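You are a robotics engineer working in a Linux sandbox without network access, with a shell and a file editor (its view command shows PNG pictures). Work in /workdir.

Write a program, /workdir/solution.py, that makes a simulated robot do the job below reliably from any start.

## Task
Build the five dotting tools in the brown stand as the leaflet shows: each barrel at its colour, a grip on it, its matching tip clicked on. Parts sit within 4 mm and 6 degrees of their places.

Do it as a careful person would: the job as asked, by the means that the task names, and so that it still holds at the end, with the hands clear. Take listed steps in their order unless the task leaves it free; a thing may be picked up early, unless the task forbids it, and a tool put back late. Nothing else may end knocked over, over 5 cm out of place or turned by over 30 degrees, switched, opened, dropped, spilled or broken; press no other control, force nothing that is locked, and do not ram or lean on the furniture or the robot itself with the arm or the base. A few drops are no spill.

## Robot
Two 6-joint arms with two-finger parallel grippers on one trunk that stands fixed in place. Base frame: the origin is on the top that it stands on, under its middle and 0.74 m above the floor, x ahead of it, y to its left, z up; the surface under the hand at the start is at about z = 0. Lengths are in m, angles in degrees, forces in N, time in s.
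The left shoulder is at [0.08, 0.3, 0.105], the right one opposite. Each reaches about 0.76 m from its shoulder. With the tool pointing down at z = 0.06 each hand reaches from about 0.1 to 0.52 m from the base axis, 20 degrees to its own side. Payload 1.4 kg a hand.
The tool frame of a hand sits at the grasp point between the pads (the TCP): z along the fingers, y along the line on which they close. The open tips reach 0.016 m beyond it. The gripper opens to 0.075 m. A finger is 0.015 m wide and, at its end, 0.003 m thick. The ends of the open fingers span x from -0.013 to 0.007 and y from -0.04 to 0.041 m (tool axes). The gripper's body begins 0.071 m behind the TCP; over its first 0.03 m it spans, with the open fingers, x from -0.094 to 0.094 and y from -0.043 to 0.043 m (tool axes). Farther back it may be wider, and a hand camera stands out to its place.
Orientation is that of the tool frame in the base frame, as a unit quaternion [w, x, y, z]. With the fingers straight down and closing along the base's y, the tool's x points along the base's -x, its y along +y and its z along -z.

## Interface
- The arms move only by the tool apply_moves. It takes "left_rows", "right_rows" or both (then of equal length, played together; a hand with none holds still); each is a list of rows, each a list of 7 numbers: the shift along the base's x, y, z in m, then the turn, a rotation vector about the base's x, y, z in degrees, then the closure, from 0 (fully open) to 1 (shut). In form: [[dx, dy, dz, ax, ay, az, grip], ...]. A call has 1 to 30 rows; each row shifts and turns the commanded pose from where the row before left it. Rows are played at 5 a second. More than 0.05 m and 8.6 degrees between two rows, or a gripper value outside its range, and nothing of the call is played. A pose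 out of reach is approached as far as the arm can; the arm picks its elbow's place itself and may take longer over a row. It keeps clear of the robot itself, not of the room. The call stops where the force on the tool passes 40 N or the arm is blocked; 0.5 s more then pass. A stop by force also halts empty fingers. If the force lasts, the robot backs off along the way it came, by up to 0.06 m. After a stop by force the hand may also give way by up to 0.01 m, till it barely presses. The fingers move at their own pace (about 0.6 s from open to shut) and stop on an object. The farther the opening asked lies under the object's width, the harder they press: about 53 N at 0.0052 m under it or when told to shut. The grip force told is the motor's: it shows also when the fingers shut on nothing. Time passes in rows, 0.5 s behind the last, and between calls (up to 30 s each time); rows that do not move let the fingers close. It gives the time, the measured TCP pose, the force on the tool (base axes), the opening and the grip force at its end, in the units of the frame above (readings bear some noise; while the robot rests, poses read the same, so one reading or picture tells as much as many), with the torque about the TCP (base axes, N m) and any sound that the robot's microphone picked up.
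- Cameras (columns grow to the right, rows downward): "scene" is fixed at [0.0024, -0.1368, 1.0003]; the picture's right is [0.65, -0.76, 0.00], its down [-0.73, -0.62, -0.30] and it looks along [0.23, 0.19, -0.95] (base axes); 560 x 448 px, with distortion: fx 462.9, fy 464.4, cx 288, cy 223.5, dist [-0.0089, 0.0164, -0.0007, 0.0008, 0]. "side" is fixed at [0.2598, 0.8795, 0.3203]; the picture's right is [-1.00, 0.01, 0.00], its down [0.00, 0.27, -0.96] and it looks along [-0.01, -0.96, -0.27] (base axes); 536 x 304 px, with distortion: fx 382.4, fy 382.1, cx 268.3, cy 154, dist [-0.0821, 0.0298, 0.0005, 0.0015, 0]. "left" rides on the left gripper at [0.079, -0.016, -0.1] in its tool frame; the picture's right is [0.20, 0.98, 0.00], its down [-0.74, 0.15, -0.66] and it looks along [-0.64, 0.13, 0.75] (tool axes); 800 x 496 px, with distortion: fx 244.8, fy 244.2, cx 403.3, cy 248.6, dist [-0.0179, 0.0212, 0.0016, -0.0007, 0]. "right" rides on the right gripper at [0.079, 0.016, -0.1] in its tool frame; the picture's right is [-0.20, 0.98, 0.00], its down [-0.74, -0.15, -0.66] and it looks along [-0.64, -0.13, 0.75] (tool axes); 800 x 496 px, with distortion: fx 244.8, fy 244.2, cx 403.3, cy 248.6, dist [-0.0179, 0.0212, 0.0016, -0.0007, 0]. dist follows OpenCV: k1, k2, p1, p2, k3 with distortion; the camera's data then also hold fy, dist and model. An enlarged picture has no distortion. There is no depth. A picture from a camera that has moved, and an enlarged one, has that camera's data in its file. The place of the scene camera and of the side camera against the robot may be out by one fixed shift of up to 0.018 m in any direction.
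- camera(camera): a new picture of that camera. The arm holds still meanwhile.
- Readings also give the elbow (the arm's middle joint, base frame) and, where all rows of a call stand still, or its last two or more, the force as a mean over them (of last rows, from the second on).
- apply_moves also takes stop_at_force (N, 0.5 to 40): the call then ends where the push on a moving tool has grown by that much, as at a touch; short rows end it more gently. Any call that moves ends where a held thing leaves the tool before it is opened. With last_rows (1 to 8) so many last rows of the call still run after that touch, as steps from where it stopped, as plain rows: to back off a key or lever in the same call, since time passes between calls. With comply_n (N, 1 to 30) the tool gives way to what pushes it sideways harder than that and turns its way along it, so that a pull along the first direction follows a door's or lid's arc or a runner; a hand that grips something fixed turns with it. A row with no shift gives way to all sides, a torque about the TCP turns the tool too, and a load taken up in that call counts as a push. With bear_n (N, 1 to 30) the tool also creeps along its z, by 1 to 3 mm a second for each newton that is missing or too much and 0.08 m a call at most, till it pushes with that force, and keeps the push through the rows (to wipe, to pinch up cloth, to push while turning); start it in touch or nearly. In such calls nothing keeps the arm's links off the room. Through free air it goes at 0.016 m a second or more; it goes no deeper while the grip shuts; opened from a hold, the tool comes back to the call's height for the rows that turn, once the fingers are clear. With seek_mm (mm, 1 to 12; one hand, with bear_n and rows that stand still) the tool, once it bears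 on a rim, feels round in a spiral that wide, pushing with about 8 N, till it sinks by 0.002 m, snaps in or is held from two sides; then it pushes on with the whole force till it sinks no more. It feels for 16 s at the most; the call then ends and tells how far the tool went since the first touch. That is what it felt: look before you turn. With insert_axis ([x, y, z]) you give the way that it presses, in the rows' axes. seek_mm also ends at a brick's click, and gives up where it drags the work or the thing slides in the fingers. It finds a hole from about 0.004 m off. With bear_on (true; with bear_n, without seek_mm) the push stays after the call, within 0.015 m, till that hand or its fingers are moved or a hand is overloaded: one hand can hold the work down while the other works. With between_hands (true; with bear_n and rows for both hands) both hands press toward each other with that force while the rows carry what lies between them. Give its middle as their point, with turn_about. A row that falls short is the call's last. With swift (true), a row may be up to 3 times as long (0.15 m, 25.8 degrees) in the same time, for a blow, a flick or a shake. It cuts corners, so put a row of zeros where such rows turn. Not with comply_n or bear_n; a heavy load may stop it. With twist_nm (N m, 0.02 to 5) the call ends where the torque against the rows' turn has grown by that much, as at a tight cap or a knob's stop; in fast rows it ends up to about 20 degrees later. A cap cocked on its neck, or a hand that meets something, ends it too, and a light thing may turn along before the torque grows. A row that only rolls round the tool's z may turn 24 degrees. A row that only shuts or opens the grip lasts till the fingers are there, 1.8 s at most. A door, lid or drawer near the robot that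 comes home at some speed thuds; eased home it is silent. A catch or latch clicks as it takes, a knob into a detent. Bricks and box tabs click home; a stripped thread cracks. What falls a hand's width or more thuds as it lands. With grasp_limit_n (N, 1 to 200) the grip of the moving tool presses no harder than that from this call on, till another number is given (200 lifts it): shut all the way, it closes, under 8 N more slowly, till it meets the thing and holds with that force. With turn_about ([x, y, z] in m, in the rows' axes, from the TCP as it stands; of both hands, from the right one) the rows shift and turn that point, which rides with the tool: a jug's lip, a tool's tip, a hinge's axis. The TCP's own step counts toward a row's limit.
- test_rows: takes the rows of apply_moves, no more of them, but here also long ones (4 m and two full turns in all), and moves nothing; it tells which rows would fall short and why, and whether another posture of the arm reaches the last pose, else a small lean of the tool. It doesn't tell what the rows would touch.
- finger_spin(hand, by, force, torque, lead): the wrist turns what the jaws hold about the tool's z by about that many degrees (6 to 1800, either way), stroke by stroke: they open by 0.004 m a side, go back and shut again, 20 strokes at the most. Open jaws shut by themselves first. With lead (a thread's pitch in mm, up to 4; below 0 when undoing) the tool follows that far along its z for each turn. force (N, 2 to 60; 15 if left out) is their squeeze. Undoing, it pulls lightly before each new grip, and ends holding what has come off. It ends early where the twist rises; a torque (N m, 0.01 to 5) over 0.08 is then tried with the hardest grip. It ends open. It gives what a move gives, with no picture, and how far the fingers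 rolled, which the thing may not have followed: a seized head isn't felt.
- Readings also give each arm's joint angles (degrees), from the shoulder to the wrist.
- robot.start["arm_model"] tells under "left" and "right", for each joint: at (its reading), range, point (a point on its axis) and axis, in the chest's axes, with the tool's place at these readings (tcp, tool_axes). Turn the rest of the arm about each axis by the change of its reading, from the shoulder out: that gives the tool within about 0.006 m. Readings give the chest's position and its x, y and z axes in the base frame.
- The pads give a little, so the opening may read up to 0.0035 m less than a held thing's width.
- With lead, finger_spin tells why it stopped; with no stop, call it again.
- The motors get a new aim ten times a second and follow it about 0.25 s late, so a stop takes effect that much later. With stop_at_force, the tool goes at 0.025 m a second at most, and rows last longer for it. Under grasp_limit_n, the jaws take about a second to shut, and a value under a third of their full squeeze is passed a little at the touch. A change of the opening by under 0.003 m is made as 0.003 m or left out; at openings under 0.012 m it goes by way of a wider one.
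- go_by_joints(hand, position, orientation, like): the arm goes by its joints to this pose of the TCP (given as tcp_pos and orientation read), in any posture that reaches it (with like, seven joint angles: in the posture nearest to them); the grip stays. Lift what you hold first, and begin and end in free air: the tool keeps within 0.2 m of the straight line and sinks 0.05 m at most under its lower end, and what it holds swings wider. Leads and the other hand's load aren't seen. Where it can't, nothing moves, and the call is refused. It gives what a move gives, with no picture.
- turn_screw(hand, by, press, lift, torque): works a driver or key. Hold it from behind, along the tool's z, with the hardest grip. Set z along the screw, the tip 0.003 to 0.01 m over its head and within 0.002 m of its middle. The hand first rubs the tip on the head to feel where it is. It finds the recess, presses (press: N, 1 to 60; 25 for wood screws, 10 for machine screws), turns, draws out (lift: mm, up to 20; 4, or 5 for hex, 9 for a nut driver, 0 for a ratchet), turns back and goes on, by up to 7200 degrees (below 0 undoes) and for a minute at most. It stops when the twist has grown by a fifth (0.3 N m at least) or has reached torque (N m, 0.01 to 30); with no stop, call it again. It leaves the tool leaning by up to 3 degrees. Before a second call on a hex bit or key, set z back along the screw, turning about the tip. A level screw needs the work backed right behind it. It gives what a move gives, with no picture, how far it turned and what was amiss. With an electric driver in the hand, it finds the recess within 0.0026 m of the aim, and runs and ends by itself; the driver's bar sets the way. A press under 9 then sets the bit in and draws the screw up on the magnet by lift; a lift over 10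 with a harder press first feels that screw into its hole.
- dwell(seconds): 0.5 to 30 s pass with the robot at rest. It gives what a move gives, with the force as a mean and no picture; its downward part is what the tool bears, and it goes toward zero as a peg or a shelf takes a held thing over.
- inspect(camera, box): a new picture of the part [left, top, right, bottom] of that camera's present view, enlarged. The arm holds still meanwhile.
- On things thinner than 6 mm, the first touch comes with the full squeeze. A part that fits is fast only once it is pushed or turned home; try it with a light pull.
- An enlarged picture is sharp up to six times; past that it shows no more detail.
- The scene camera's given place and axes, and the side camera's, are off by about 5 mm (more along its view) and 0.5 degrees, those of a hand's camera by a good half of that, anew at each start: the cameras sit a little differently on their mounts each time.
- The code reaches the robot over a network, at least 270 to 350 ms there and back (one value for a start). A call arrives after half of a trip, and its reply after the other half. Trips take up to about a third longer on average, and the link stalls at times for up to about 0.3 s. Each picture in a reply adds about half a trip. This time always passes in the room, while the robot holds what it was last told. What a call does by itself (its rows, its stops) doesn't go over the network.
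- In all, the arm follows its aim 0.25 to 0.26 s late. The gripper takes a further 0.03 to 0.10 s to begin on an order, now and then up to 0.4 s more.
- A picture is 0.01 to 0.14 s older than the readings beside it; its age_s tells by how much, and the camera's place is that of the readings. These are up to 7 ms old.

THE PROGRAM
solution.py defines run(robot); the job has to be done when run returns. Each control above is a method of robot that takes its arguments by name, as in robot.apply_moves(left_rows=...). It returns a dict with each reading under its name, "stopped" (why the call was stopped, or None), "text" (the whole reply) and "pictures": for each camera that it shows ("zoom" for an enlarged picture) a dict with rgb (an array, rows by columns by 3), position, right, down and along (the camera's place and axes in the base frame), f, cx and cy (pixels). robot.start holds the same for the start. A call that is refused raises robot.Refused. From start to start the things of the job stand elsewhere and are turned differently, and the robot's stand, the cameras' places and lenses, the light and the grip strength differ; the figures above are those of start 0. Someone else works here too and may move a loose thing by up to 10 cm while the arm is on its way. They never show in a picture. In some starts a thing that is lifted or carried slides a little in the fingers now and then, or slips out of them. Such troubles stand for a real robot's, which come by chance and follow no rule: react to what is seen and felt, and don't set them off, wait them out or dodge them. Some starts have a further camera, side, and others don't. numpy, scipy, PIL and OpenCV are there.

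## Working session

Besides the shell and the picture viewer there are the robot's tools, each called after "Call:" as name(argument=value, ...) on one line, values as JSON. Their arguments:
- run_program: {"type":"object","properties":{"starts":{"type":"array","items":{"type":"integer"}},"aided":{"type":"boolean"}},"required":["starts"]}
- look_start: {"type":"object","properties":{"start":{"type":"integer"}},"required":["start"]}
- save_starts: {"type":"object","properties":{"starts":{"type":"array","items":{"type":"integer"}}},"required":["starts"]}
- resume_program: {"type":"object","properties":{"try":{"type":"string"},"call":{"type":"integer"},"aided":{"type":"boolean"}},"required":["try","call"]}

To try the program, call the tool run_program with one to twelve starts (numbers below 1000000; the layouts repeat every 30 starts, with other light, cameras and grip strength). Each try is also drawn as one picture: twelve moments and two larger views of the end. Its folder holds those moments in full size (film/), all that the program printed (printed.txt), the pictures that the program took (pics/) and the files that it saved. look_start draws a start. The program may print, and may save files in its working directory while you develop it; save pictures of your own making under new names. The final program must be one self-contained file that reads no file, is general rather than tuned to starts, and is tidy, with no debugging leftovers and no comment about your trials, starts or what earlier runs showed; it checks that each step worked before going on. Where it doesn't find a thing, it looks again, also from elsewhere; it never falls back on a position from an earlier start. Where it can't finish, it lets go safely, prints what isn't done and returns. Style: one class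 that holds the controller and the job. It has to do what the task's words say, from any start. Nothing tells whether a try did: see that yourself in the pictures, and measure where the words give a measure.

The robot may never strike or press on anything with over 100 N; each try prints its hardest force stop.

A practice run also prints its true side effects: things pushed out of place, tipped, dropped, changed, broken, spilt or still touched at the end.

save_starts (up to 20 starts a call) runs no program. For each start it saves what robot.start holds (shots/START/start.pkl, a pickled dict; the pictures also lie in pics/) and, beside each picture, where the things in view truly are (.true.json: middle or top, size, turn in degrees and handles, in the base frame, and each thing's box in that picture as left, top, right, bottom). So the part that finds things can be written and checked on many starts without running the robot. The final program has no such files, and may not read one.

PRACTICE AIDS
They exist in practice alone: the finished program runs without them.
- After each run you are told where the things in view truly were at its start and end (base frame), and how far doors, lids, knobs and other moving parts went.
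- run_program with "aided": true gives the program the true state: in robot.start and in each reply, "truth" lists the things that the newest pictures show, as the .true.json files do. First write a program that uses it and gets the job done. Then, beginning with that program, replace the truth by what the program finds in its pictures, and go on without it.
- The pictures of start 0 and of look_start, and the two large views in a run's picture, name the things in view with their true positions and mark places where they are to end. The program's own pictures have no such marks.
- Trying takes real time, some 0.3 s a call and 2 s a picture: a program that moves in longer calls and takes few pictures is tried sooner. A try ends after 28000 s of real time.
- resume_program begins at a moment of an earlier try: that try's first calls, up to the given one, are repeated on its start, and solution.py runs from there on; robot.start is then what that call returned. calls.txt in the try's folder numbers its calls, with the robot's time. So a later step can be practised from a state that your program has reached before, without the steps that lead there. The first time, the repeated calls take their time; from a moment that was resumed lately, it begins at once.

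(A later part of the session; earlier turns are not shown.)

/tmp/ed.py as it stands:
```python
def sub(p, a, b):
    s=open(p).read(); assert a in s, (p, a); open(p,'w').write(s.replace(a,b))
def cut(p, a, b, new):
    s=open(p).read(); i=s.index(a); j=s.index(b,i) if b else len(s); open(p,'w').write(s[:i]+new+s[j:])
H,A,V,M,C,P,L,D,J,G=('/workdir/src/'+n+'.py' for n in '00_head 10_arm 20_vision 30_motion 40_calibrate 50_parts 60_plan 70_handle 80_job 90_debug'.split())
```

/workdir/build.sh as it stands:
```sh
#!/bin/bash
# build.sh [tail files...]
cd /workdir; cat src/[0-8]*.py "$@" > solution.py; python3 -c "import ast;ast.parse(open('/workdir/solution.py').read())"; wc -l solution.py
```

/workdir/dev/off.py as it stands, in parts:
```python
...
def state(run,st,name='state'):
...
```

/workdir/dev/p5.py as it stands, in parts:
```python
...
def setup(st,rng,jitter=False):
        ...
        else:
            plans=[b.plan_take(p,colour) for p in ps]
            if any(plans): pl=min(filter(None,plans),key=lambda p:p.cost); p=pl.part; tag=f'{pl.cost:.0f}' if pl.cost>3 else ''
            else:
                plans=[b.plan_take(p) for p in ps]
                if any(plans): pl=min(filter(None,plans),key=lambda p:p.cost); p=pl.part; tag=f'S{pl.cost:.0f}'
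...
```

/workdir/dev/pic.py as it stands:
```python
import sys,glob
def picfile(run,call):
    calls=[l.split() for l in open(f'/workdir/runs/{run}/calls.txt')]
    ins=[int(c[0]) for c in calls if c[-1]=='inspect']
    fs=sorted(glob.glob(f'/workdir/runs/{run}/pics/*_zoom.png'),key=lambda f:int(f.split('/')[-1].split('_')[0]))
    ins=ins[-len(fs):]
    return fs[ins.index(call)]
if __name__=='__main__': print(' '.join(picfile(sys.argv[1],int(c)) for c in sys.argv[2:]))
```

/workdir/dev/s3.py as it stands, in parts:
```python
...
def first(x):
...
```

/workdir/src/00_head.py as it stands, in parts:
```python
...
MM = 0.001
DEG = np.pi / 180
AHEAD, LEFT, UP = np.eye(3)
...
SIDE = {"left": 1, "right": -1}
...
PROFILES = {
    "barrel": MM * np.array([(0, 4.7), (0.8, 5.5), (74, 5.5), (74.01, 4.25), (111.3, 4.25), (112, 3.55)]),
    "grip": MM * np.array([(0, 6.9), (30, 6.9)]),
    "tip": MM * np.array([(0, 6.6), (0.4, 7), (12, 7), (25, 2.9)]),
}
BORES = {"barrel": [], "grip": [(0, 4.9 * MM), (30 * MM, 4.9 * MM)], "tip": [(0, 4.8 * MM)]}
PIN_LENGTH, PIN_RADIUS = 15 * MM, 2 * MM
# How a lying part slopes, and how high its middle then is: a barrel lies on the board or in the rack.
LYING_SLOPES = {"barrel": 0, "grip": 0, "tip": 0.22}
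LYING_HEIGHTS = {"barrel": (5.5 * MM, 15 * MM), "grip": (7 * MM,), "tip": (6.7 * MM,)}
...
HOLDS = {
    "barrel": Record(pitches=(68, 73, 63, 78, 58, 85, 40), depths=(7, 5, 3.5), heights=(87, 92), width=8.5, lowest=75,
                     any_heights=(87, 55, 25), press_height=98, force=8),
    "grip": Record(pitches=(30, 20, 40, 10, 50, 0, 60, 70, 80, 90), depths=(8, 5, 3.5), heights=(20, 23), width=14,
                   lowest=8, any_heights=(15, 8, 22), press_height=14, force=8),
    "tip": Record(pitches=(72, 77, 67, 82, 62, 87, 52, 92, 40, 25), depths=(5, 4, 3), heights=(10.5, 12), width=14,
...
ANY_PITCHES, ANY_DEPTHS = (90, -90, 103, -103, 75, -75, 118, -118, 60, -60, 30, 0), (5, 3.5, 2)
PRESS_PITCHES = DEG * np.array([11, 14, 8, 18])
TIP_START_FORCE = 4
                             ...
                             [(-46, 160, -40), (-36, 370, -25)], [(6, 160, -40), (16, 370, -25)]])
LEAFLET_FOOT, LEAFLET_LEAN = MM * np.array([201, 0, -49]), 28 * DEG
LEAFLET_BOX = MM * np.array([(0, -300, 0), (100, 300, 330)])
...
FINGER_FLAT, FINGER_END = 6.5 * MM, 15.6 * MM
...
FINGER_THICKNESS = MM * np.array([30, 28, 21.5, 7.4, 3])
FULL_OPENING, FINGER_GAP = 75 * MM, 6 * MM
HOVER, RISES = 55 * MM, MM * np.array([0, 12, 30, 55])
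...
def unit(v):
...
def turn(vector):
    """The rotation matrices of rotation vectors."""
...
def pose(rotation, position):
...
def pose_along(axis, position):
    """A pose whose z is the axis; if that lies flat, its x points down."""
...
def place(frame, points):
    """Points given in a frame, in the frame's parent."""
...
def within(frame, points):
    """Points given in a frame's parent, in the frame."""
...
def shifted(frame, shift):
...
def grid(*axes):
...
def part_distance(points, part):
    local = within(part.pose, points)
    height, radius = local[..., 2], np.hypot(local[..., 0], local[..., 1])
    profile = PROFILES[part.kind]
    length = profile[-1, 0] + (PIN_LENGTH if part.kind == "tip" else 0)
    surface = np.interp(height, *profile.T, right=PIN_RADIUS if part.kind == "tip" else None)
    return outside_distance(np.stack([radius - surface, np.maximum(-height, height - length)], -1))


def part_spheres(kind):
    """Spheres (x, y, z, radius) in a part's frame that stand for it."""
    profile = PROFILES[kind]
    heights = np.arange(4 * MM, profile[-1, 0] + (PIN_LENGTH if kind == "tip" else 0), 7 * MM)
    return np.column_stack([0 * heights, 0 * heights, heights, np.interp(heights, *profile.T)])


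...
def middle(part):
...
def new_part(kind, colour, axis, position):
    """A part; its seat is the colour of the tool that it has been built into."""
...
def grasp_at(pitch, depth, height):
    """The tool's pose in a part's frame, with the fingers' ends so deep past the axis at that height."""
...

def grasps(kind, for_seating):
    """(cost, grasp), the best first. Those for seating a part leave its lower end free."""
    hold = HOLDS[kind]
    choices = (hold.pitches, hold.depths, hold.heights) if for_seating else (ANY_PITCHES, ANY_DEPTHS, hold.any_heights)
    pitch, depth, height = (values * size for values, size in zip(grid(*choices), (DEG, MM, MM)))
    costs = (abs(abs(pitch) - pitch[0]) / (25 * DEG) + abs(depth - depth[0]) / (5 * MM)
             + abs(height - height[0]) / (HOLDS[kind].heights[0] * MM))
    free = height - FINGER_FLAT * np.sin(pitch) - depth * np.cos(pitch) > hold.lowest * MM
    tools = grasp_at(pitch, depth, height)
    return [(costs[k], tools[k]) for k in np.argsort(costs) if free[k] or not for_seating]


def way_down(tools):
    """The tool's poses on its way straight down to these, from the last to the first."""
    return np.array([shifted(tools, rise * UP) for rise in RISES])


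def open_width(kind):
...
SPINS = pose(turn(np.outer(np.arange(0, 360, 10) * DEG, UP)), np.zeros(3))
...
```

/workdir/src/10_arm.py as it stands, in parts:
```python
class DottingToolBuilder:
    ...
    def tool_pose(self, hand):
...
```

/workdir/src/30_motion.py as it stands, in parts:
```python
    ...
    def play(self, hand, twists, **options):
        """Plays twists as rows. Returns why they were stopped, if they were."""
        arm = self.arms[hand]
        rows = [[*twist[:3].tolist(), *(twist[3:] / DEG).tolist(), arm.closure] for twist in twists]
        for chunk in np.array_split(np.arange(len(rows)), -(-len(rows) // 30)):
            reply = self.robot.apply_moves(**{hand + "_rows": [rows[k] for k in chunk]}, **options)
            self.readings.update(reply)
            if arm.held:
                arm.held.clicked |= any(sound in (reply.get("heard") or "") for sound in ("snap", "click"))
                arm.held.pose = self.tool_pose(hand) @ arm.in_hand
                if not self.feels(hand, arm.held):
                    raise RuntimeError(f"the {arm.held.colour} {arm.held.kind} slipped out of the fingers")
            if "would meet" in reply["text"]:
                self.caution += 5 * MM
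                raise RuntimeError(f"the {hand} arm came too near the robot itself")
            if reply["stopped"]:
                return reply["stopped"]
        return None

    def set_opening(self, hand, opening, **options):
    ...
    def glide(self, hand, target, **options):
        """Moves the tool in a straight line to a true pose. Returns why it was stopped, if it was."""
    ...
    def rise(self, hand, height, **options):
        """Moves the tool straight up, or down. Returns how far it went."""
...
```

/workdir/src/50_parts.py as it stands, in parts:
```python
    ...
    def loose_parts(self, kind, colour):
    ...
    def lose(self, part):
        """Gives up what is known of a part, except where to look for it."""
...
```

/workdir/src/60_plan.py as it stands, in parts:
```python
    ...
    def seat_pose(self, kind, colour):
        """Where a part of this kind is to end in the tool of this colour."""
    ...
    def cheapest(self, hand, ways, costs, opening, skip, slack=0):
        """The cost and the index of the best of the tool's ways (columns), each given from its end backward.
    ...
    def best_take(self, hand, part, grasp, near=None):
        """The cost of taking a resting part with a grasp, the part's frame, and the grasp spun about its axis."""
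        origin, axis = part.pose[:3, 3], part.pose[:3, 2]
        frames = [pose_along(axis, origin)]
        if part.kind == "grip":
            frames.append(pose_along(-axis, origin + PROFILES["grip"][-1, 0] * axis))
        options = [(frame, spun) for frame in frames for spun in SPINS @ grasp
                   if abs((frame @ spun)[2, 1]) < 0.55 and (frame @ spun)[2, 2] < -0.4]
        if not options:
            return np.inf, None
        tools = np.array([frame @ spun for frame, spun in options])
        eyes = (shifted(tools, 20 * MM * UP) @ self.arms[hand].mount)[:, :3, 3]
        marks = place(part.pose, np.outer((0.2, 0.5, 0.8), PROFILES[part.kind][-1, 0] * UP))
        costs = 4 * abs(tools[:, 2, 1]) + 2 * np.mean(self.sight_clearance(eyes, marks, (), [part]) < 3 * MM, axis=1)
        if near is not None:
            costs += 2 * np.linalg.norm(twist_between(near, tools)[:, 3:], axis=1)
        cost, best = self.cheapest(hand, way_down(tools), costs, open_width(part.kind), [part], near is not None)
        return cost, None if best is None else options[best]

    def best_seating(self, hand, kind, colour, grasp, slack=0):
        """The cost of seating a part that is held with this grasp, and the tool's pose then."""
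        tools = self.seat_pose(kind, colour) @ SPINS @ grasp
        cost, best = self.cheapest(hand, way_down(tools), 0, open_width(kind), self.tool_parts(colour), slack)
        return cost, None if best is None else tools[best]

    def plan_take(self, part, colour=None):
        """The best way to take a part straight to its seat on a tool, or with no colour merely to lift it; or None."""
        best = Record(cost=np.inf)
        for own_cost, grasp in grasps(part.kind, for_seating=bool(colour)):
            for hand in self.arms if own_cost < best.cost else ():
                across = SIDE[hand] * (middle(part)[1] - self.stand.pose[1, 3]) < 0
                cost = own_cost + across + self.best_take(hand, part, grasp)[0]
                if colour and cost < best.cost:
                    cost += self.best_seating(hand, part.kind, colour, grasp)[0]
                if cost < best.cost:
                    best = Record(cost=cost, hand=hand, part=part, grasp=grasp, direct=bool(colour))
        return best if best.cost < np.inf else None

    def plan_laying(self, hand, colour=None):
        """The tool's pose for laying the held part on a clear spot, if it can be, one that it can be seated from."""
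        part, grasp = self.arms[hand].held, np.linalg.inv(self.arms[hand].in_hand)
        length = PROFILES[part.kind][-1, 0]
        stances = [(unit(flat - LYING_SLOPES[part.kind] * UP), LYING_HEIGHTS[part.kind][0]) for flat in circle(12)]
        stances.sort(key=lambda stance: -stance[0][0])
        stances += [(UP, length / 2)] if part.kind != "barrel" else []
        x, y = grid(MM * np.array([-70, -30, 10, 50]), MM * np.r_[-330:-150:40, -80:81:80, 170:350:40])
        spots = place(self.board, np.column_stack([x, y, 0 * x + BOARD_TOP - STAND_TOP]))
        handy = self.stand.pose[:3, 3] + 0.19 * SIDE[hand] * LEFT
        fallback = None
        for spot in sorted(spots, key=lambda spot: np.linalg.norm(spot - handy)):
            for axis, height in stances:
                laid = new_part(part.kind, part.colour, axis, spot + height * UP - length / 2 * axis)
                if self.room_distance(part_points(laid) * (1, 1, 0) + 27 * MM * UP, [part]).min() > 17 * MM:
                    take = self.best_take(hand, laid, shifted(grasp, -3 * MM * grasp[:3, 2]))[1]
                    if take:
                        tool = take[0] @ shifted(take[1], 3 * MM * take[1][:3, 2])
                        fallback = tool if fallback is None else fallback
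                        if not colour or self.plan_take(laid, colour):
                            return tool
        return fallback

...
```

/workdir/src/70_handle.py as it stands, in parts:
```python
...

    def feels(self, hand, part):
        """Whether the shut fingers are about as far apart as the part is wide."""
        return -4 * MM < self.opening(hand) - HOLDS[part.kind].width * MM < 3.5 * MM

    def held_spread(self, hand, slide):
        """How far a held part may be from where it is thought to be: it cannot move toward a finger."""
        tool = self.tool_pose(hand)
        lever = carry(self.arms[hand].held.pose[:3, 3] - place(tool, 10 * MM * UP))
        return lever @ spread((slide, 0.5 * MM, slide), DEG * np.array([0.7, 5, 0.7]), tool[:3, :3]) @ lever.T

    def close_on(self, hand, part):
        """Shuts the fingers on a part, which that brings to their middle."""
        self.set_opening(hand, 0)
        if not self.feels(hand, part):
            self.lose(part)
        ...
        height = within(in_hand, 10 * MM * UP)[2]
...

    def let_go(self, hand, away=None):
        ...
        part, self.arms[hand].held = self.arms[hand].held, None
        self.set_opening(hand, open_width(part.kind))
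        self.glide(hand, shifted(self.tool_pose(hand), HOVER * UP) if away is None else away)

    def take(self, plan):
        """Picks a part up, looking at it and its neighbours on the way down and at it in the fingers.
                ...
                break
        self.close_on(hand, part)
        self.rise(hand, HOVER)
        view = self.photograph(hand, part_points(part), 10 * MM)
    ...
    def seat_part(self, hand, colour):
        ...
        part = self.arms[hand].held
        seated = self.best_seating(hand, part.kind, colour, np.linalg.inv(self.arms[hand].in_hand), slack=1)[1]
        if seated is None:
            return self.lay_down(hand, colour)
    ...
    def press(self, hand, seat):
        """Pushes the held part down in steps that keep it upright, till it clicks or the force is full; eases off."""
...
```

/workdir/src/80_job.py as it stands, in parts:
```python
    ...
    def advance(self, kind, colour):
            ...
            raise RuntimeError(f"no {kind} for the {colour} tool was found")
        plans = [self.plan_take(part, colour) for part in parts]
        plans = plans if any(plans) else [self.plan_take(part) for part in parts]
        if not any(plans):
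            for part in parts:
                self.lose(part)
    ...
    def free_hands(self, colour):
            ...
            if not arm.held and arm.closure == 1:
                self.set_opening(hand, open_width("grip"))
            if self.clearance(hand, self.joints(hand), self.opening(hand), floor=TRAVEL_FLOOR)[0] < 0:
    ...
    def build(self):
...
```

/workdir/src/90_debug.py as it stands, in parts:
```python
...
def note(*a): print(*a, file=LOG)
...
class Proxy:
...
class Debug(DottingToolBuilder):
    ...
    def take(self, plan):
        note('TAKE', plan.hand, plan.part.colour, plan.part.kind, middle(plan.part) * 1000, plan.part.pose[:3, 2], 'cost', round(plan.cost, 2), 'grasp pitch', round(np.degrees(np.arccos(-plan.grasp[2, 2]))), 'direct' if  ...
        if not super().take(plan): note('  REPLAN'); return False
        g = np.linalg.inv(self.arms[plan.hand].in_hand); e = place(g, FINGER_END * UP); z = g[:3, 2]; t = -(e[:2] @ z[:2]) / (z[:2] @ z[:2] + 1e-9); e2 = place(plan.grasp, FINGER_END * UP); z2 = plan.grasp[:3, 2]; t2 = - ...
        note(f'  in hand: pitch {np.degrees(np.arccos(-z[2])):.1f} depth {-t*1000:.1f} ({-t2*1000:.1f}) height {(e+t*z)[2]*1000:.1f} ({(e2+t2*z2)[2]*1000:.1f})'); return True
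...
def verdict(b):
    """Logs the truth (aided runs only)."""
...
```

```bash
cd /workdir && python3 - <<'E'
exec(open('/tmp/ed.py').read())
sub(H,'''PIN_LENGTH, PIN_RADIUS = 15 * MM, 2 * MM
''','''LENGTHS = {"barrel": 112 * MM, "grip": 30 * MM, "tip": 39 * MM}
PIN_RADIUS = 2 * MM
''')
sub(H,'''    length = profile[-1, 0] + (PIN_LENGTH if part.kind == "tip" else 0)
''','')
sub(H,"np.maximum(-height, height - length)","np.maximum(-height, height - LENGTHS[part.kind])")
sub(H,'''    profile = PROFILES[kind]
    heights = np.arange(4 * MM, profile[-1, 0] + (PIN_LENGTH if kind == "tip" else 0), 7 * MM)
    return np.column_stack([0 * heights, 0 * heights, heights, np.interp(heights, *profile.T)])
''','''    heights = np.arange(4 * MM, LENGTHS[kind] + MM, 7 * MM)
    return np.column_stack([0 * heights, 0 * heights, heights, np.interp(heights, *PROFILES[kind].T)])
''')
sub(H,"FULL_OPENING, FINGER_GAP = 75 * MM, 6 * MM","FULL_OPENING, FINGER_GAP, TIGHT_GAP = 75 * MM, 6 * MM, 3 * MM")
cut(H,"def grasps(kind, for_seating):","def way_down",'''def new_grasp(kind, tool, cost=0, tight=False):
    """A way to hold a part: the tool's pose in its frame, the part's width between the fingers and their opening."""
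    askew = abs(tool[2, 1])
    by_ends = askew > 0.8
    width = LENGTHS[kind] if by_ends else HOLDS[kind].width * MM
    opening = width + 2 * (TIGHT_GAP if tight else FINGER_GAP) + (0 if by_ends else 25 * MM * askew)
    return Record(pose=tool, cost=cost, width=width, opening=opening, tight=tight)


def grasps(kind, for_seating):
    """Ways to hold a part, the best first. Those for seating it leave its lower end free."""
    hold = HOLDS[kind]
    choices = (hold.pitches, hold.depths, hold.heights) if for_seating else (ANY_PITCHES, ANY_DEPTHS, hold.any_heights)
    pitch, depth, height = (values * size for values, size in zip(grid(*choices), (DEG, MM, MM)))
    costs = (abs(abs(pitch) - pitch[0]) / (25 * DEG) + abs(depth - depth[0]) / (5 * MM)
             + abs(height - height[0]) / (hold.heights[0] * MM))
    free = height - FINGER_FLAT * np.sin(pitch) - depth * np.cos(pitch) > hold.lowest * MM
    tools = grasp_at(pitch, depth, height)
    return [new_grasp(kind, tools[k], costs[k]) for k in np.argsort(costs) if free[k] or not for_seating]


def tight_grasps(kind):
    """Ways to pinch a part that lies close to something: with barely open fingers, also askew or by its ends."""
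    sideways = zip(*grid(TIGHT_PITCHES, TIGHT_SKEWS, TIGHT_DEPTHS, HOLDS[kind].any_heights))
    by_ends = [(90, skew, depth + 2.5, LENGTHS[kind] / MM / 2) for skew in (90, -90) for depth in TIGHT_DEPTHS]
    found = []
    for pitch, skew, depth, height in [*sideways, *by_ends * int(LENGTHS[kind] < FULL_OPENING)]:
        tool = grasp_at(np.array(pitch * DEG), depth * MM, height * MM) @ pose(turn(skew * DEG * UP), 0 * UP)
        found.append(new_grasp(kind, tool, min(abs(skew), 30) / 20 - depth / 2, tight=True))
    return sorted(found, key=lambda grasp: grasp.cost)


''')
sub(H,'''PRESS_PITCHES =''','''TIGHT_PITCHES, TIGHT_SKEWS, TIGHT_DEPTHS = (90, -90, 108, -108, 72, -72), (0, 15, -15, 30, -30), (3, 1.5)
PRESS_PITCHES =''')
sub(M,"if not self.feels(hand, arm.held):","if not self.holds(hand):")
sub(L,"for spun in SPINS @ grasp\n","for spun in SPINS @ grasp.pose\n")
sub(L,"        cost, best = self.cheapest(hand, way_down(tools), costs, open_width(part.kind), [part], near is not None)",
"        slack = grasp.tight + (near is not None)\n        cost, best = self.cheapest(hand, way_down(tools), costs, grasp.opening, [part], slack)")
sub(L,"@ SPINS @ grasp\n","@ SPINS @ grasp.pose\n")
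sub(L,"way_down(tools), 0, open_width(kind), self","way_down(tools), 0, grasp.opening, self")
cut(L,"    def plan_take(","        length = PROFILES[part.kind][-1, 0]",'''    def plan_take(self, part, choices, colour=None):
        """The best way to take a part with one of these grasps, to its seat on a tool if a colour is given; or None."""
        best = Record(cost=np.inf)
        for grasp in choices:
            for hand in self.arms if grasp.cost < best.cost else ():
                across = SIDE[hand] * (middle(part)[1] - self.stand.pose[1, 3]) < 0
                cost = grasp.cost + across + self.best_take(hand, part, grasp)[0]
                if colour and cost < best.cost:
                    cost += self.best_seating(hand, part.kind, colour, grasp)[0]
                if cost < best.cost:
                    best = Record(cost=cost, hand=hand, part=part, grasp=grasp, direct=bool(colour))
        return best if best.cost < np.inf else None

    def plan_laying(self, hand, colour=None):
        """The tool's pose for laying the held part on a clear spot, if it can be, one that it can be seated from."""
        part, held = self.arms[hand].held, np.linalg.inv(self.arms[hand].in_hand)
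        shallower = new_grasp(part.kind, shifted(held, -3 * MM * held[:3, 2]))
''')
sub(L,"take = self.best_take(hand, laid, shifted(grasp, -3 * MM * grasp[:3, 2]))[1]","take = self.best_take(hand, laid, shallower)[1]")
sub(L,"self.plan_take(laid, colour):","self.plan_take(laid, grasps(part.kind, for_seating=True), colour):")
cut(D,"    def feels(","    def held_spread",'''    def holds(self, hand):
        """Whether the shut fingers have something between them."""
        return self.opening(hand) > 3.5 * MM

''')
cut(D,"    def close_on(","    def take(",'''    def close_on(self, hand, part, width):
        """Shuts the fingers on a part that is so wide between them, which brings it square to their middle."""
        self.set_opening(hand, 0)
        if not -4 * MM < self.opening(hand) - width < 3.5 * MM:
            self.lose(part)
            raise RuntimeError(f"the fingers did not get hold of the {part.colour} {part.kind}")
        in_hand = np.linalg.inv(self.tool_pose(hand)) @ part.pose
        by_ends = width == LENGTHS[part.kind]
        height = width / 2 if by_ends else within(in_hand, 10 * MM * UP)[2]
        axis = unit(in_hand[:3, 2] * ((0, 1, 0) if by_ends else (1, 0, 1)))
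        self.arms[hand].in_hand = pose_along(axis, place(in_hand, height * UP) * (1, 0, 1) - height * axis)
        self.arms[hand].held, part.pose = part, self.tool_pose(hand) @ self.arms[hand].in_hand

    def let_go(self, hand, away=None):
        """Opens the fingers a little and takes them to a pose, or straight up."""
        arm = self.arms[hand]
        part, arm.held = arm.held, None
        self.set_opening(hand, new_grasp(part.kind, np.linalg.inv(arm.in_hand)).opening)
        self.glide(hand, shifted(self.tool_pose(hand), HOVER * UP) if away is None else away)

''')
sub(D,'''        self.set_opening(hand, open_width(part.kind))
        hover =''','''        self.set_opening(hand, plan.grasp.opening)
        hover =''')
sub(D,'''        self.close_on(hand, part)
        self.rise(hand, HOVER)''','''        self.close_on(hand, part, plan.grasp.width)
        self.rise(hand, HOVER)''')
sub(D,'''        self.close_on(hand, part)
        self.press(''','''        self.close_on(hand, part, HOLDS[part.kind].width * MM)
        self.press(''')
sub(D,'''        seated = self.best_seating(hand, part.kind, colour, np.linalg.inv(self.arms[hand].in_hand), slack=1)[1]
''','''        grasp = new_grasp(part.kind, np.linalg.inv(self.arms[hand].in_hand))
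        seated = self.best_seating(hand, part.kind, colour, grasp, slack=1)[1]
''')
sub(J,"not self.feels(hand, part)","not self.holds(hand)")
sub(J,'''        plans = [self.plan_take(part, colour) for part in parts]
        plans = plans if any(plans) else [self.plan_take(part) for part in parts]
        if not any(plans):
''','''        for choices, goal in ((grasps(kind, True), colour), (grasps(kind, False), None), (tight_grasps(kind), None)):
            plans = [self.plan_take(part, choices, goal) for part in parts]
            if any(plans):
                break
        else:
''')
sub(J,'''                self.set_opening(hand, open_width("grip"))''','''                self.set_opening(hand, max(self.opening(hand) + 2 * TIGHT_GAP, open_width("grip") * (not self.holds(hand))))''')
s=open(G).read().replace('plan.grasp[','plan.grasp.pose[').replace('place(plan.grasp,','place(plan.grasp.pose,').replace("'direct' if plan.direct else 'STAGED')","'direct' if plan.direct else 'STAGED', *(['TIGHT', round(plan.grasp.pose[2, 1], 2), round(plan.grasp.opening * 1000)] if plan.grasp.tight else []))"); open(G,'w').write(s)
E
grep -n PIN_LENGTH src/*; sed -i 's/b.plan_take(p,colour)/b.plan_take(p,grasps(p.kind,True),colour)/; s/b.plan_take(p)/b.plan_take(p,grasps(p.kind,False))/' dev/p5.py dev/p7.py; grep -n "plan_take\|grasp" dev/p7.py
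cat > dev/g1.py <<'E'
exec(open('/workdir/dev/off.py').read())
for st in (621,625,690,716):
    b=state('025',11,f'st{st}')
    for p in b.loose_parts('tip','blue'):
        t0=time.time()
        pl=b.plan_take(p,tight_grasps('tip'))
        print(st,within(b.board,middle(p))*1000,p.pose[:3,2],middle(p)*1000,pl and (pl.hand,pl.cost,pl.grasp),time.time()-t0)
E
python3 dev/g1.py
```

```text
24:        ps=b.loose_parts(kind,colour); plans=[b.plan_take(p,grasps(p.kind,True),colour) for p in ps]
28:                b.set_opening(hand,open_width(kind)); fr,g=b.best_take(hand,p,pl.grasp)[1]
621 [194.21   7.97 -42.08] [-0.93 -0.29 -0.21] [508.45 118.02   6.42] ('left', np.float64(-0.3371466080313994), namespace(pose=array([[-0.31,  0.  , -0.95,  0.01],
       [ 0.  ,  1.  ,  0.  ,  0.  ],
       [ 0.95,  0.  , -0.31,  0.01],
       [ 0.  ,  0.  ,  0.  ,  1.  ]]), cost=np.float64(-1.5), width=0.014, opening=np.float64(0.02), tight=True)) 0.5671358108520508
625 [195.47   9.27 -41.99] [-0.93 -0.32 -0.16] [509.71 119.32   6.5 ] ('left', np.float64(-0.16667703899692987), namespace(pose=array([[-0.3 ,  0.08, -0.95,  0.01],
       [ 0.26,  0.97,  0.  ,  0.  ],
       [ 0.92, -0.25, -0.31,  0.01],
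       [ 0.  ,  0.  ,  0.  ,  1.  ]]), cost=np.float64(-0.75), width=0.014, opening=np.float64(0.026153788484651042), tight=True)) 0.5180191993713379
690 [195.22   8.69 -42.08] [-0.93 -0.3  -0.21] [509.47 118.74   6.42] ('left', np.float64(-0.21498210095822246), namespace(pose=array([[-0.3 ,  0.08, -0.95,  0.01],
       [ 0.26,  0.97,  0.  ,  0.  ],
       [ 0.92, -0.25, -0.31,  0.01],
       [ 0.  ,  0.  ,  0.  ,  1.  ]]), cost=np.float64(-0.75), width=0.014, opening=np.float64(0.026153788484651042), tight=True)) 0.5841641426086426
716 [194.78   9.56 -41.88] [-0.96 -0.26 -0.07] [509.02 119.6    6.62] ('left', np.float64(1.5102781075661884), namespace(pose=array([[-0.3 ,  0.08, -0.95,  0.01],
       [ 0.26,  0.97,  0.  ,  0.  ],
       [ 0.92, -0.25, -0.31,  0.02],
       [ 0.  ,  0.  ,  0.  ,  1.  ]]), cost=np.float64(0.0), width=0.014, opening=np.float64(0.026153788484651042), tight=True)) 1.2785508632659912
```

```bash
cd /workdir && python3 - <<'E'
exec(open('/tmp/ed.py').read())
cut(D,'''        by_ends = width == LENGTHS''','''    def let_go''','''        if width < LENGTHS[part.kind]:
            height, axis = within(in_hand, 10 * MM * UP)[2], unit(in_hand[:3, 2] * (1, 0, 1))
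            in_hand = pose_along(axis, place(in_hand, height * UP) * (1, 0, 1) - height * axis)
        self.arms[hand].held, self.arms[hand].in_hand, part.pose = part, in_hand, self.tool_pose(hand) @ in_hand

''')
cut(H,'''    sideways = zip(''','''def way_down''','''    choices = list(zip(*grid(TIGHT_PITCHES, TIGHT_SKEWS, TIGHT_DEPTHS, HOLDS[kind].any_heights)))
    if LENGTHS[kind] < FULL_OPENING:
        choices += [(90 + LYING_SLOPES[kind] / DEG, skew, 5, LENGTHS[kind] / 2 / MM) for skew in (90, -90)]
    found = []
    for pitch, skew, depth, height in choices:
        tool = grasp_at(np.array(pitch * DEG), depth * MM, height * MM) @ pose(turn(skew * DEG * UP), 0 * UP)
        found.append(new_grasp(kind, tool, abs(skew) / 30 + (5 - depth) / 2, tight=True))
    return sorted(found, key=lambda grasp: grasp.cost)


''')
sub(J,'max(self.opening(hand) + 2 * TIGHT_GAP, open_width("grip") * (not self.holds(hand)))','self.opening(hand) + 2 * FINGER_GAP')
E
cat > dev/g2.py <<'E'
# feasibility of parts lying in awkward places
exec(open('/workdir/dev/p5.py').read().split("if __name__")[0])
rng=np.random.default_rng(1)
def lying(b,kind,xy,yaw,level):
    ax=unit(np.array([np.cos(yaw),np.sin(yaw),-LYING_SLOPES[kind]])); m=place(b.board,np.r_[xy,0]); m[2]=level+LYING_HEIGHTS[kind][0]
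    return new_part(kind,'blue' if kind!='grip' else 'white',ax,m-ax*PROFILES[kind][-1,0]/2)
def tryit(b,p):
    b.parts=[q for q in b.parts if q.seat]+[p]
    for n,(c,g) in enumerate(((grasps(p.kind,True),'blue'),(grasps(p.kind,False),None),(tight_grasps(p.kind),None))):
        pl=b.plan_take(p,c,g)
        if pl: return 'DLT'[n]+(f'{pl.grasp.pose[2,1]:.1f}' if n==2 else '')+f':{pl.cost:.1f}'
    return '-'
for st in (int(a) for a in sys.argv[1:]):
    b=setup(st,rng); b.parts=[]
    for c in b.stand.holes:
        for k in ('barrel','grip'):
            if c=='blue' and k=='grip': continue
            p=new_part(k,c,UP,0*UP); p.seat=c; p.pose=b.seat_pose(k,c); p.height=0; b.parts.append(p)
    print(st,b.board[:3,3])
    for kind in ('grip','tip'):
        for name,xy,level,yaws in (('gap far',(199,0),0,(90,-90)),('gap near',(192,0),0,(90,-90)),('stand far side',(41,20),9,(90,-90)),('stand near side',(-53,20),9,(90,-90)),('stand end',(0,127),9,(0,180)),('near edge',(-123,0),0,(90,-90)),('rack',(-29,250),9,(90,-90)),('stand top',(20,20),49,(90,-90,0)),('stand top2',(-12,0),49,(90,-90))):
            print('  ',kind,name,[tryit(b,lying(b,kind,np.array(xy)*MM,y*DEG,level*MM)) for y in yaws],flush=True)
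E
python3 dev/g2.py 11 > /tmp/a.txt & python3 dev/g2.py 3 > /tmp/b.txt; wait; cat /tmp/a.txt /tmp/b.txt
```

```text
11 [0.32 0.11 0.05]
   grip gap far ['-', '-']
   grip gap near ['T-1.0:4.5', 'T-1.0:4.5']
   grip stand far side ['T-1.0:5.6', 'T1.0:5.6']
   grip stand near side ['T-1.0:5.0', 'T-1.0:5.0']
   grip stand end ['T1.0:5.3', 'T1.0:5.3']
   grip near edge ['T0.0:3.8', 'T0.0:3.8']
   grip rack ['T1.0:3.6', 'T1.0:3.6']
   grip stand top ['T-1.0:3.8', 'T-1.0:3.8', 'D:3.7']
   grip stand top2 ['T1.0:4.6', 'T1.0:4.6']
   tip gap far ['-', '-']
   tip gap near ['-', '-']
   tip stand far side ['T1.0:6.0', 'T-1.0:6.0']
   tip stand near side ['T-1.0:8.1', 'T1.0:7.7']
   tip stand end ['T-1.0:7.4', 'T1.0:7.4']
   tip near edge ['L:2.9', 'L:2.9']
   tip rack ['T1.0:3.9', 'T-1.0:3.9']
   tip stand top ['T1.0:4.1', 'T-1.0:4.8', 'D:3.5']
   tip stand top2 ['T-0.5:7.4', 'T1.0:6.9']
3 [0.32 0.01 0.05]
   grip gap far ['-', '-']
   grip gap near ['T1.0:4.5', 'T1.0:4.5']
   grip stand far side ['T1.0:5.8', 'T-1.0:5.8']
   grip stand near side ['T1.0:5.1', 'T1.0:5.1']
   grip stand end ['T1.0:5.1', 'T-1.0:5.1']
   grip near edge ['T0.0:3.8', 'T0.0:3.8']
   grip rack ['T1.0:3.6', 'T1.0:3.6']
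   grip stand top ['T1.0:4.6', 'T1.0:4.6', 'D:4.6']
   grip stand top2 ['T1.0:4.7', 'T1.0:4.7']
   tip gap far ['-', '-']
   tip gap near ['-', '-']
   tip stand far side ['T1.0:6.1', 'T-1.0:6.1']
   tip stand near side ['T-1.0:8.3', 'T1.0:8.5']
   tip stand end ['T-1.0:8.0', 'T1.0:7.6']
   tip near edge ['L:2.9', 'L:2.9']
   tip rack ['T1.0:3.9', 'T-1.0:3.9']
   tip stand top ['T1.0:4.8', 'T-1.0:5.6', 'L:1.7']
   tip stand top2 ['T-0.5:7.4', 'T0.5:8.3']
```

```bash
cd /workdir && python3 - <<'E'
exec(open('/tmp/ed.py').read())
sub(H,"MM * np.array([201, 0, -49]), 28 * DEG","MM * np.array([202, 0, -49]), 30 * DEG")
cut(H,'''    choices = list(zip(''','''def way_down''','''    choices = list(zip(*grid(TIGHT_PITCHES, TIGHT_SKEWS, TIGHT_DEPTHS, HOLDS[kind].any_heights, [0])))
    if LENGTHS[kind] < FULL_OPENING:
        choices += zip(*grid([90 + LYING_SLOPES[kind] / DEG], (90, -90), [5], [LENGTHS[kind] / 2 / MM], range(-4, 5, 2)))
    found = []
    for pitch, skew, depth, height, aside in choices:
        tool = grasp_at(np.array(pitch * DEG), depth * MM, height * MM) @ pose(turn(skew * DEG * UP), 0 * UP)
        cost = abs(skew) / 30 + (5 - depth) / 2 + abs(aside) / 4
        found.append(new_grasp(kind, shifted(tool, aside * MM * tool[:3, 0]), cost, tight=True))
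    return sorted(found, key=lambda grasp: grasp.cost)


''')
E
python3 dev/g2.py 11 > /tmp/a.txt & python3 dev/g2.py 0 > /tmp/b.txt; wait; cat /tmp/a.txt /tmp/b.txt
```

```text
11 [0.32 0.11 0.05]
   grip gap far ['T-1.0:4.5', 'T-1.0:4.5']
   grip gap near ['T-1.0:3.8', 'T-1.0:3.8']
   grip stand far side ['T1.0:5.5', 'T1.0:5.5']
   grip stand near side ['T-1.0:5.0', 'T-1.0:5.0']
   grip stand end ['T1.0:5.3', 'T1.0:5.3']
   grip near edge ['T0.0:3.8', 'T0.0:3.8']
   grip rack ['T-1.0:3.5', 'T-1.0:3.5']
   grip stand top ['T-1.0:3.8', 'T-1.0:3.8', 'D:3.7']
   grip stand top2 ['T1.0:4.0', 'T-1.0:4.0']
   tip gap far ['T0.0:6.7', 'T0.0:6.7']
   tip gap near ['T1.0:5.6', 'T-1.0:5.6']
   tip stand far side ['T1.0:6.0', 'T-1.0:6.0']
   tip stand near side ['T-1.0:8.1', 'T1.0:7.7']
   tip stand end ['T-1.0:7.4', 'T1.0:7.4']
   tip near edge ['L:2.9', 'L:2.9']
   tip rack ['T1.0:3.9', 'T-1.0:3.9']
   tip stand top ['T1.0:4.1', 'T-1.0:4.8', 'D:3.5']
   tip stand top2 ['T1.0:7.0', 'T1.0:6.5']
0 [0.32 0.06 0.05]
   grip gap far ['T1.0:4.5', 'T1.0:4.5']
   grip gap near ['T-1.0:3.8', 'T-1.0:3.8']
   grip stand far side ['T1.0:5.5', 'T1.0:5.5']
   grip stand near side ['T1.0:5.0', 'T-1.0:5.0']
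   grip stand end ['T1.0:5.2', 'T-1.0:5.2']
   grip near edge ['T0.0:3.8', 'T0.0:3.8']
   grip rack ['T1.0:3.5', 'T1.0:3.5']
   grip stand top ['T1.0:4.1', 'T1.0:4.1', 'D:3.6']
   grip stand top2 ['T1.0:4.1', 'T1.0:4.1']
   tip gap far ['T0.0:6.7', 'T0.0:6.7']
   tip gap near ['T1.0:5.7', 'T-1.0:5.6']
   tip stand far side ['T1.0:6.0', 'T-1.0:6.0']
   tip stand near side ['T-1.0:7.9', 'T1.0:8.0']
   tip stand end ['T-1.0:7.5', 'T1.0:7.4']
   tip near edge ['L:2.9', 'L:2.9']
   tip rack ['T1.0:3.9', 'T-1.0:3.9']
   tip stand top ['T1.0:4.3', 'T-1.0:5.0', 'D:3.2']
   tip stand top2 ['T-1.0:6.7', 'T1.0:6.5']
```

```bash
cd /workdir && cat > dev/r5.py <<'E'
MOST_STEPS, MOST_SETBACKS = 36, 9
DROPS = {'barrel': 1, 'grip': 2, 'tip': 3}
class Dropper(Debug):
    """Lets parts fall on purpose, to practise the recovery."""
    budget = 0; dropped = None
    def build_in(self, kind, colour):
        self.done_drops = getattr(self, 'done_drops', set())
        self.budget = 0 if (kind, colour) in self.done_drops else DROPS[kind]; self.done_drops.add((kind, colour))
        super().build_in(kind, colour)
    def travel(self, hand, goal, make_way=True):
        self.armed = bool(self.arms[hand].held) and self.budget > 0 and not getattr(self, 'laying', False)
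        try: super().travel(hand, goal, make_way)
        finally: self.armed = False
    def lay_down(self, hand, colour=None):
        self.laying = True
        try: super().lay_down(hand, colour)
        finally: self.laying = False
    def play(self, hand, twists, **options):
        arm = self.arms[hand]
        if getattr(self, 'armed', False) and arm.held and len(twists) > 3:
            self.armed = False; self.budget -= 1
            rng = np.random.default_rng(int(self.readings['t'] * 1000)); k = int(rng.integers(1, min(len(twists), 29)))
            rows = [[*t[:3].tolist(), *(t[3:] / DEG).tolist(), 1.0 if i < k - 1 else 1 - (self.opening(hand) + 0.007) / 0.075] for i, t in enumerate(twists[:k + 1])]
            self.readings.update(self.robot.apply_moves(**{hand + '_rows': rows}))
            note('DROP', arm.held.colour, arm.held.kind, 'row', k, 'of', len(twists), 'at', self.tool_pose(hand)[:3, 3] * 1000)
            self.dropped = arm.held
            return super().play(hand, np.zeros((1, 6)))
        return super().play(hand, twists, **options)
    def detect(self, view):
        super().detect(view)
        t = self.robot.truth; t = t['things'] if isinstance(t, dict) else t
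        d = self.dropped
        if d:
            for x in t:
                if d.colour in x['name'] and d.kind in x['name'] and (d.kind != 'grip' or (abs(x['centre'][2] - 0.108) > 0.004)):
                    note('    truly', x['name'], within(self.board, np.array(x['centre'])).round(3) * 1000, 'tilt', x.get('tilt'), 'yaw', x.get('yaw'))
    def take(self, plan):
        r = super().take(plan)
        if r: self.dropped = None
        return r
def run(robot):
    b = Dropper(Proxy(robot))
    cal = b.calibrate
    def quiet():
        b.quiet = True; cal(); b.quiet = False; del b.__dict__['calibrate']
    b.calibrate = quiet
    t0 = time.process_time()
    try:
        b.build()
    except Exception: note(traceback.format_exc()); print(traceback.format_exc())
    note('END cpu', time.process_time() - t0, 'heights', ' '.join(f'{p.seat[:2]}{p.kind[0]}:{p.height*1000:.1f}' for p in b.parts if p.seat))
    if robot.start.get('truth'): verdict(b)
E
sed -n 20,50p dev/p7.py; ./build.sh src/90_debug.py dev/r5.py; df -h /workdir | tail -1; du -sh runs
```

```text
            attempt('cal',lambda:b.travel(hand,g))
    for k,spot in enumerate(place(b.board, np.pad(SEARCH_SPOTS, ((0, 0), (0, 1))))):
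        b.photograph=lambda *a: 1; n=b.rows; attempt(f'scan{k}',lambda:b.scan(spot))
    for kind,colour in b.steps_left():
        ps=b.loose_parts(kind,colour); plans=[b.plan_take(p,grasps(p.kind,True),colour) for p in ps]
        if any(plans):
            pl=min(filter(None,plans),key=lambda p:p.cost); p=pl.part; hand=pl.hand
            def go():
                b.set_opening(hand,open_width(kind)); fr,g=b.best_take(hand,p,pl.grasp)[1]
                b.travel(hand,b.reach(hand,shifted(fr@g,HOVER*UP))[0][0]); b.arms[hand].held=p; b.arms[hand].in_hand=np.linalg.inv(g); b.set_opening(hand,0)
                seated=b.best_seating(hand,kind,colour,g,slack=1)[1]; over=[shifted(seated,(ENTRY_DEPTHS[kind]+m)*UP) for m in (2*MM,18*MM)]
                p.pose=b.tool_pose(hand)@b.arms[hand].in_hand
                b.go_to_seat(hand,kind,colour,np.array([over[0],*way_down(seated),over[1]])); b.glide(hand,shifted(seated,HOVER*UP))
            attempt(colour+kind,go); b.arms[hand].held=None
        else: p=ps[0] if ps else new_part(kind,colour,UP,0*UP); b.parts+=[] if ps else [p]; out.append('S'+colour+kind)
        p.seat=colour; p.pose=b.seat_pose(kind,colour); p.height=0; p.clicked=True
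        if kind=='tip':
            def pr():
                hand,way=b.plan_press(p); b.set_opening(hand,open_width(kind)); b.go_to_seat(hand,kind,colour,way)
            attempt('press'+colour,pr)
    for hand in b.arms: attempt('rest',lambda:b.rest(hand))
    print(st,out,b.rows,'rows',f'{time.process_time()-t0:.0f}s',flush=True)
1967 solution.py
/dev/vda        252G  5.9G   76G   8% /
4.4G	runs
```

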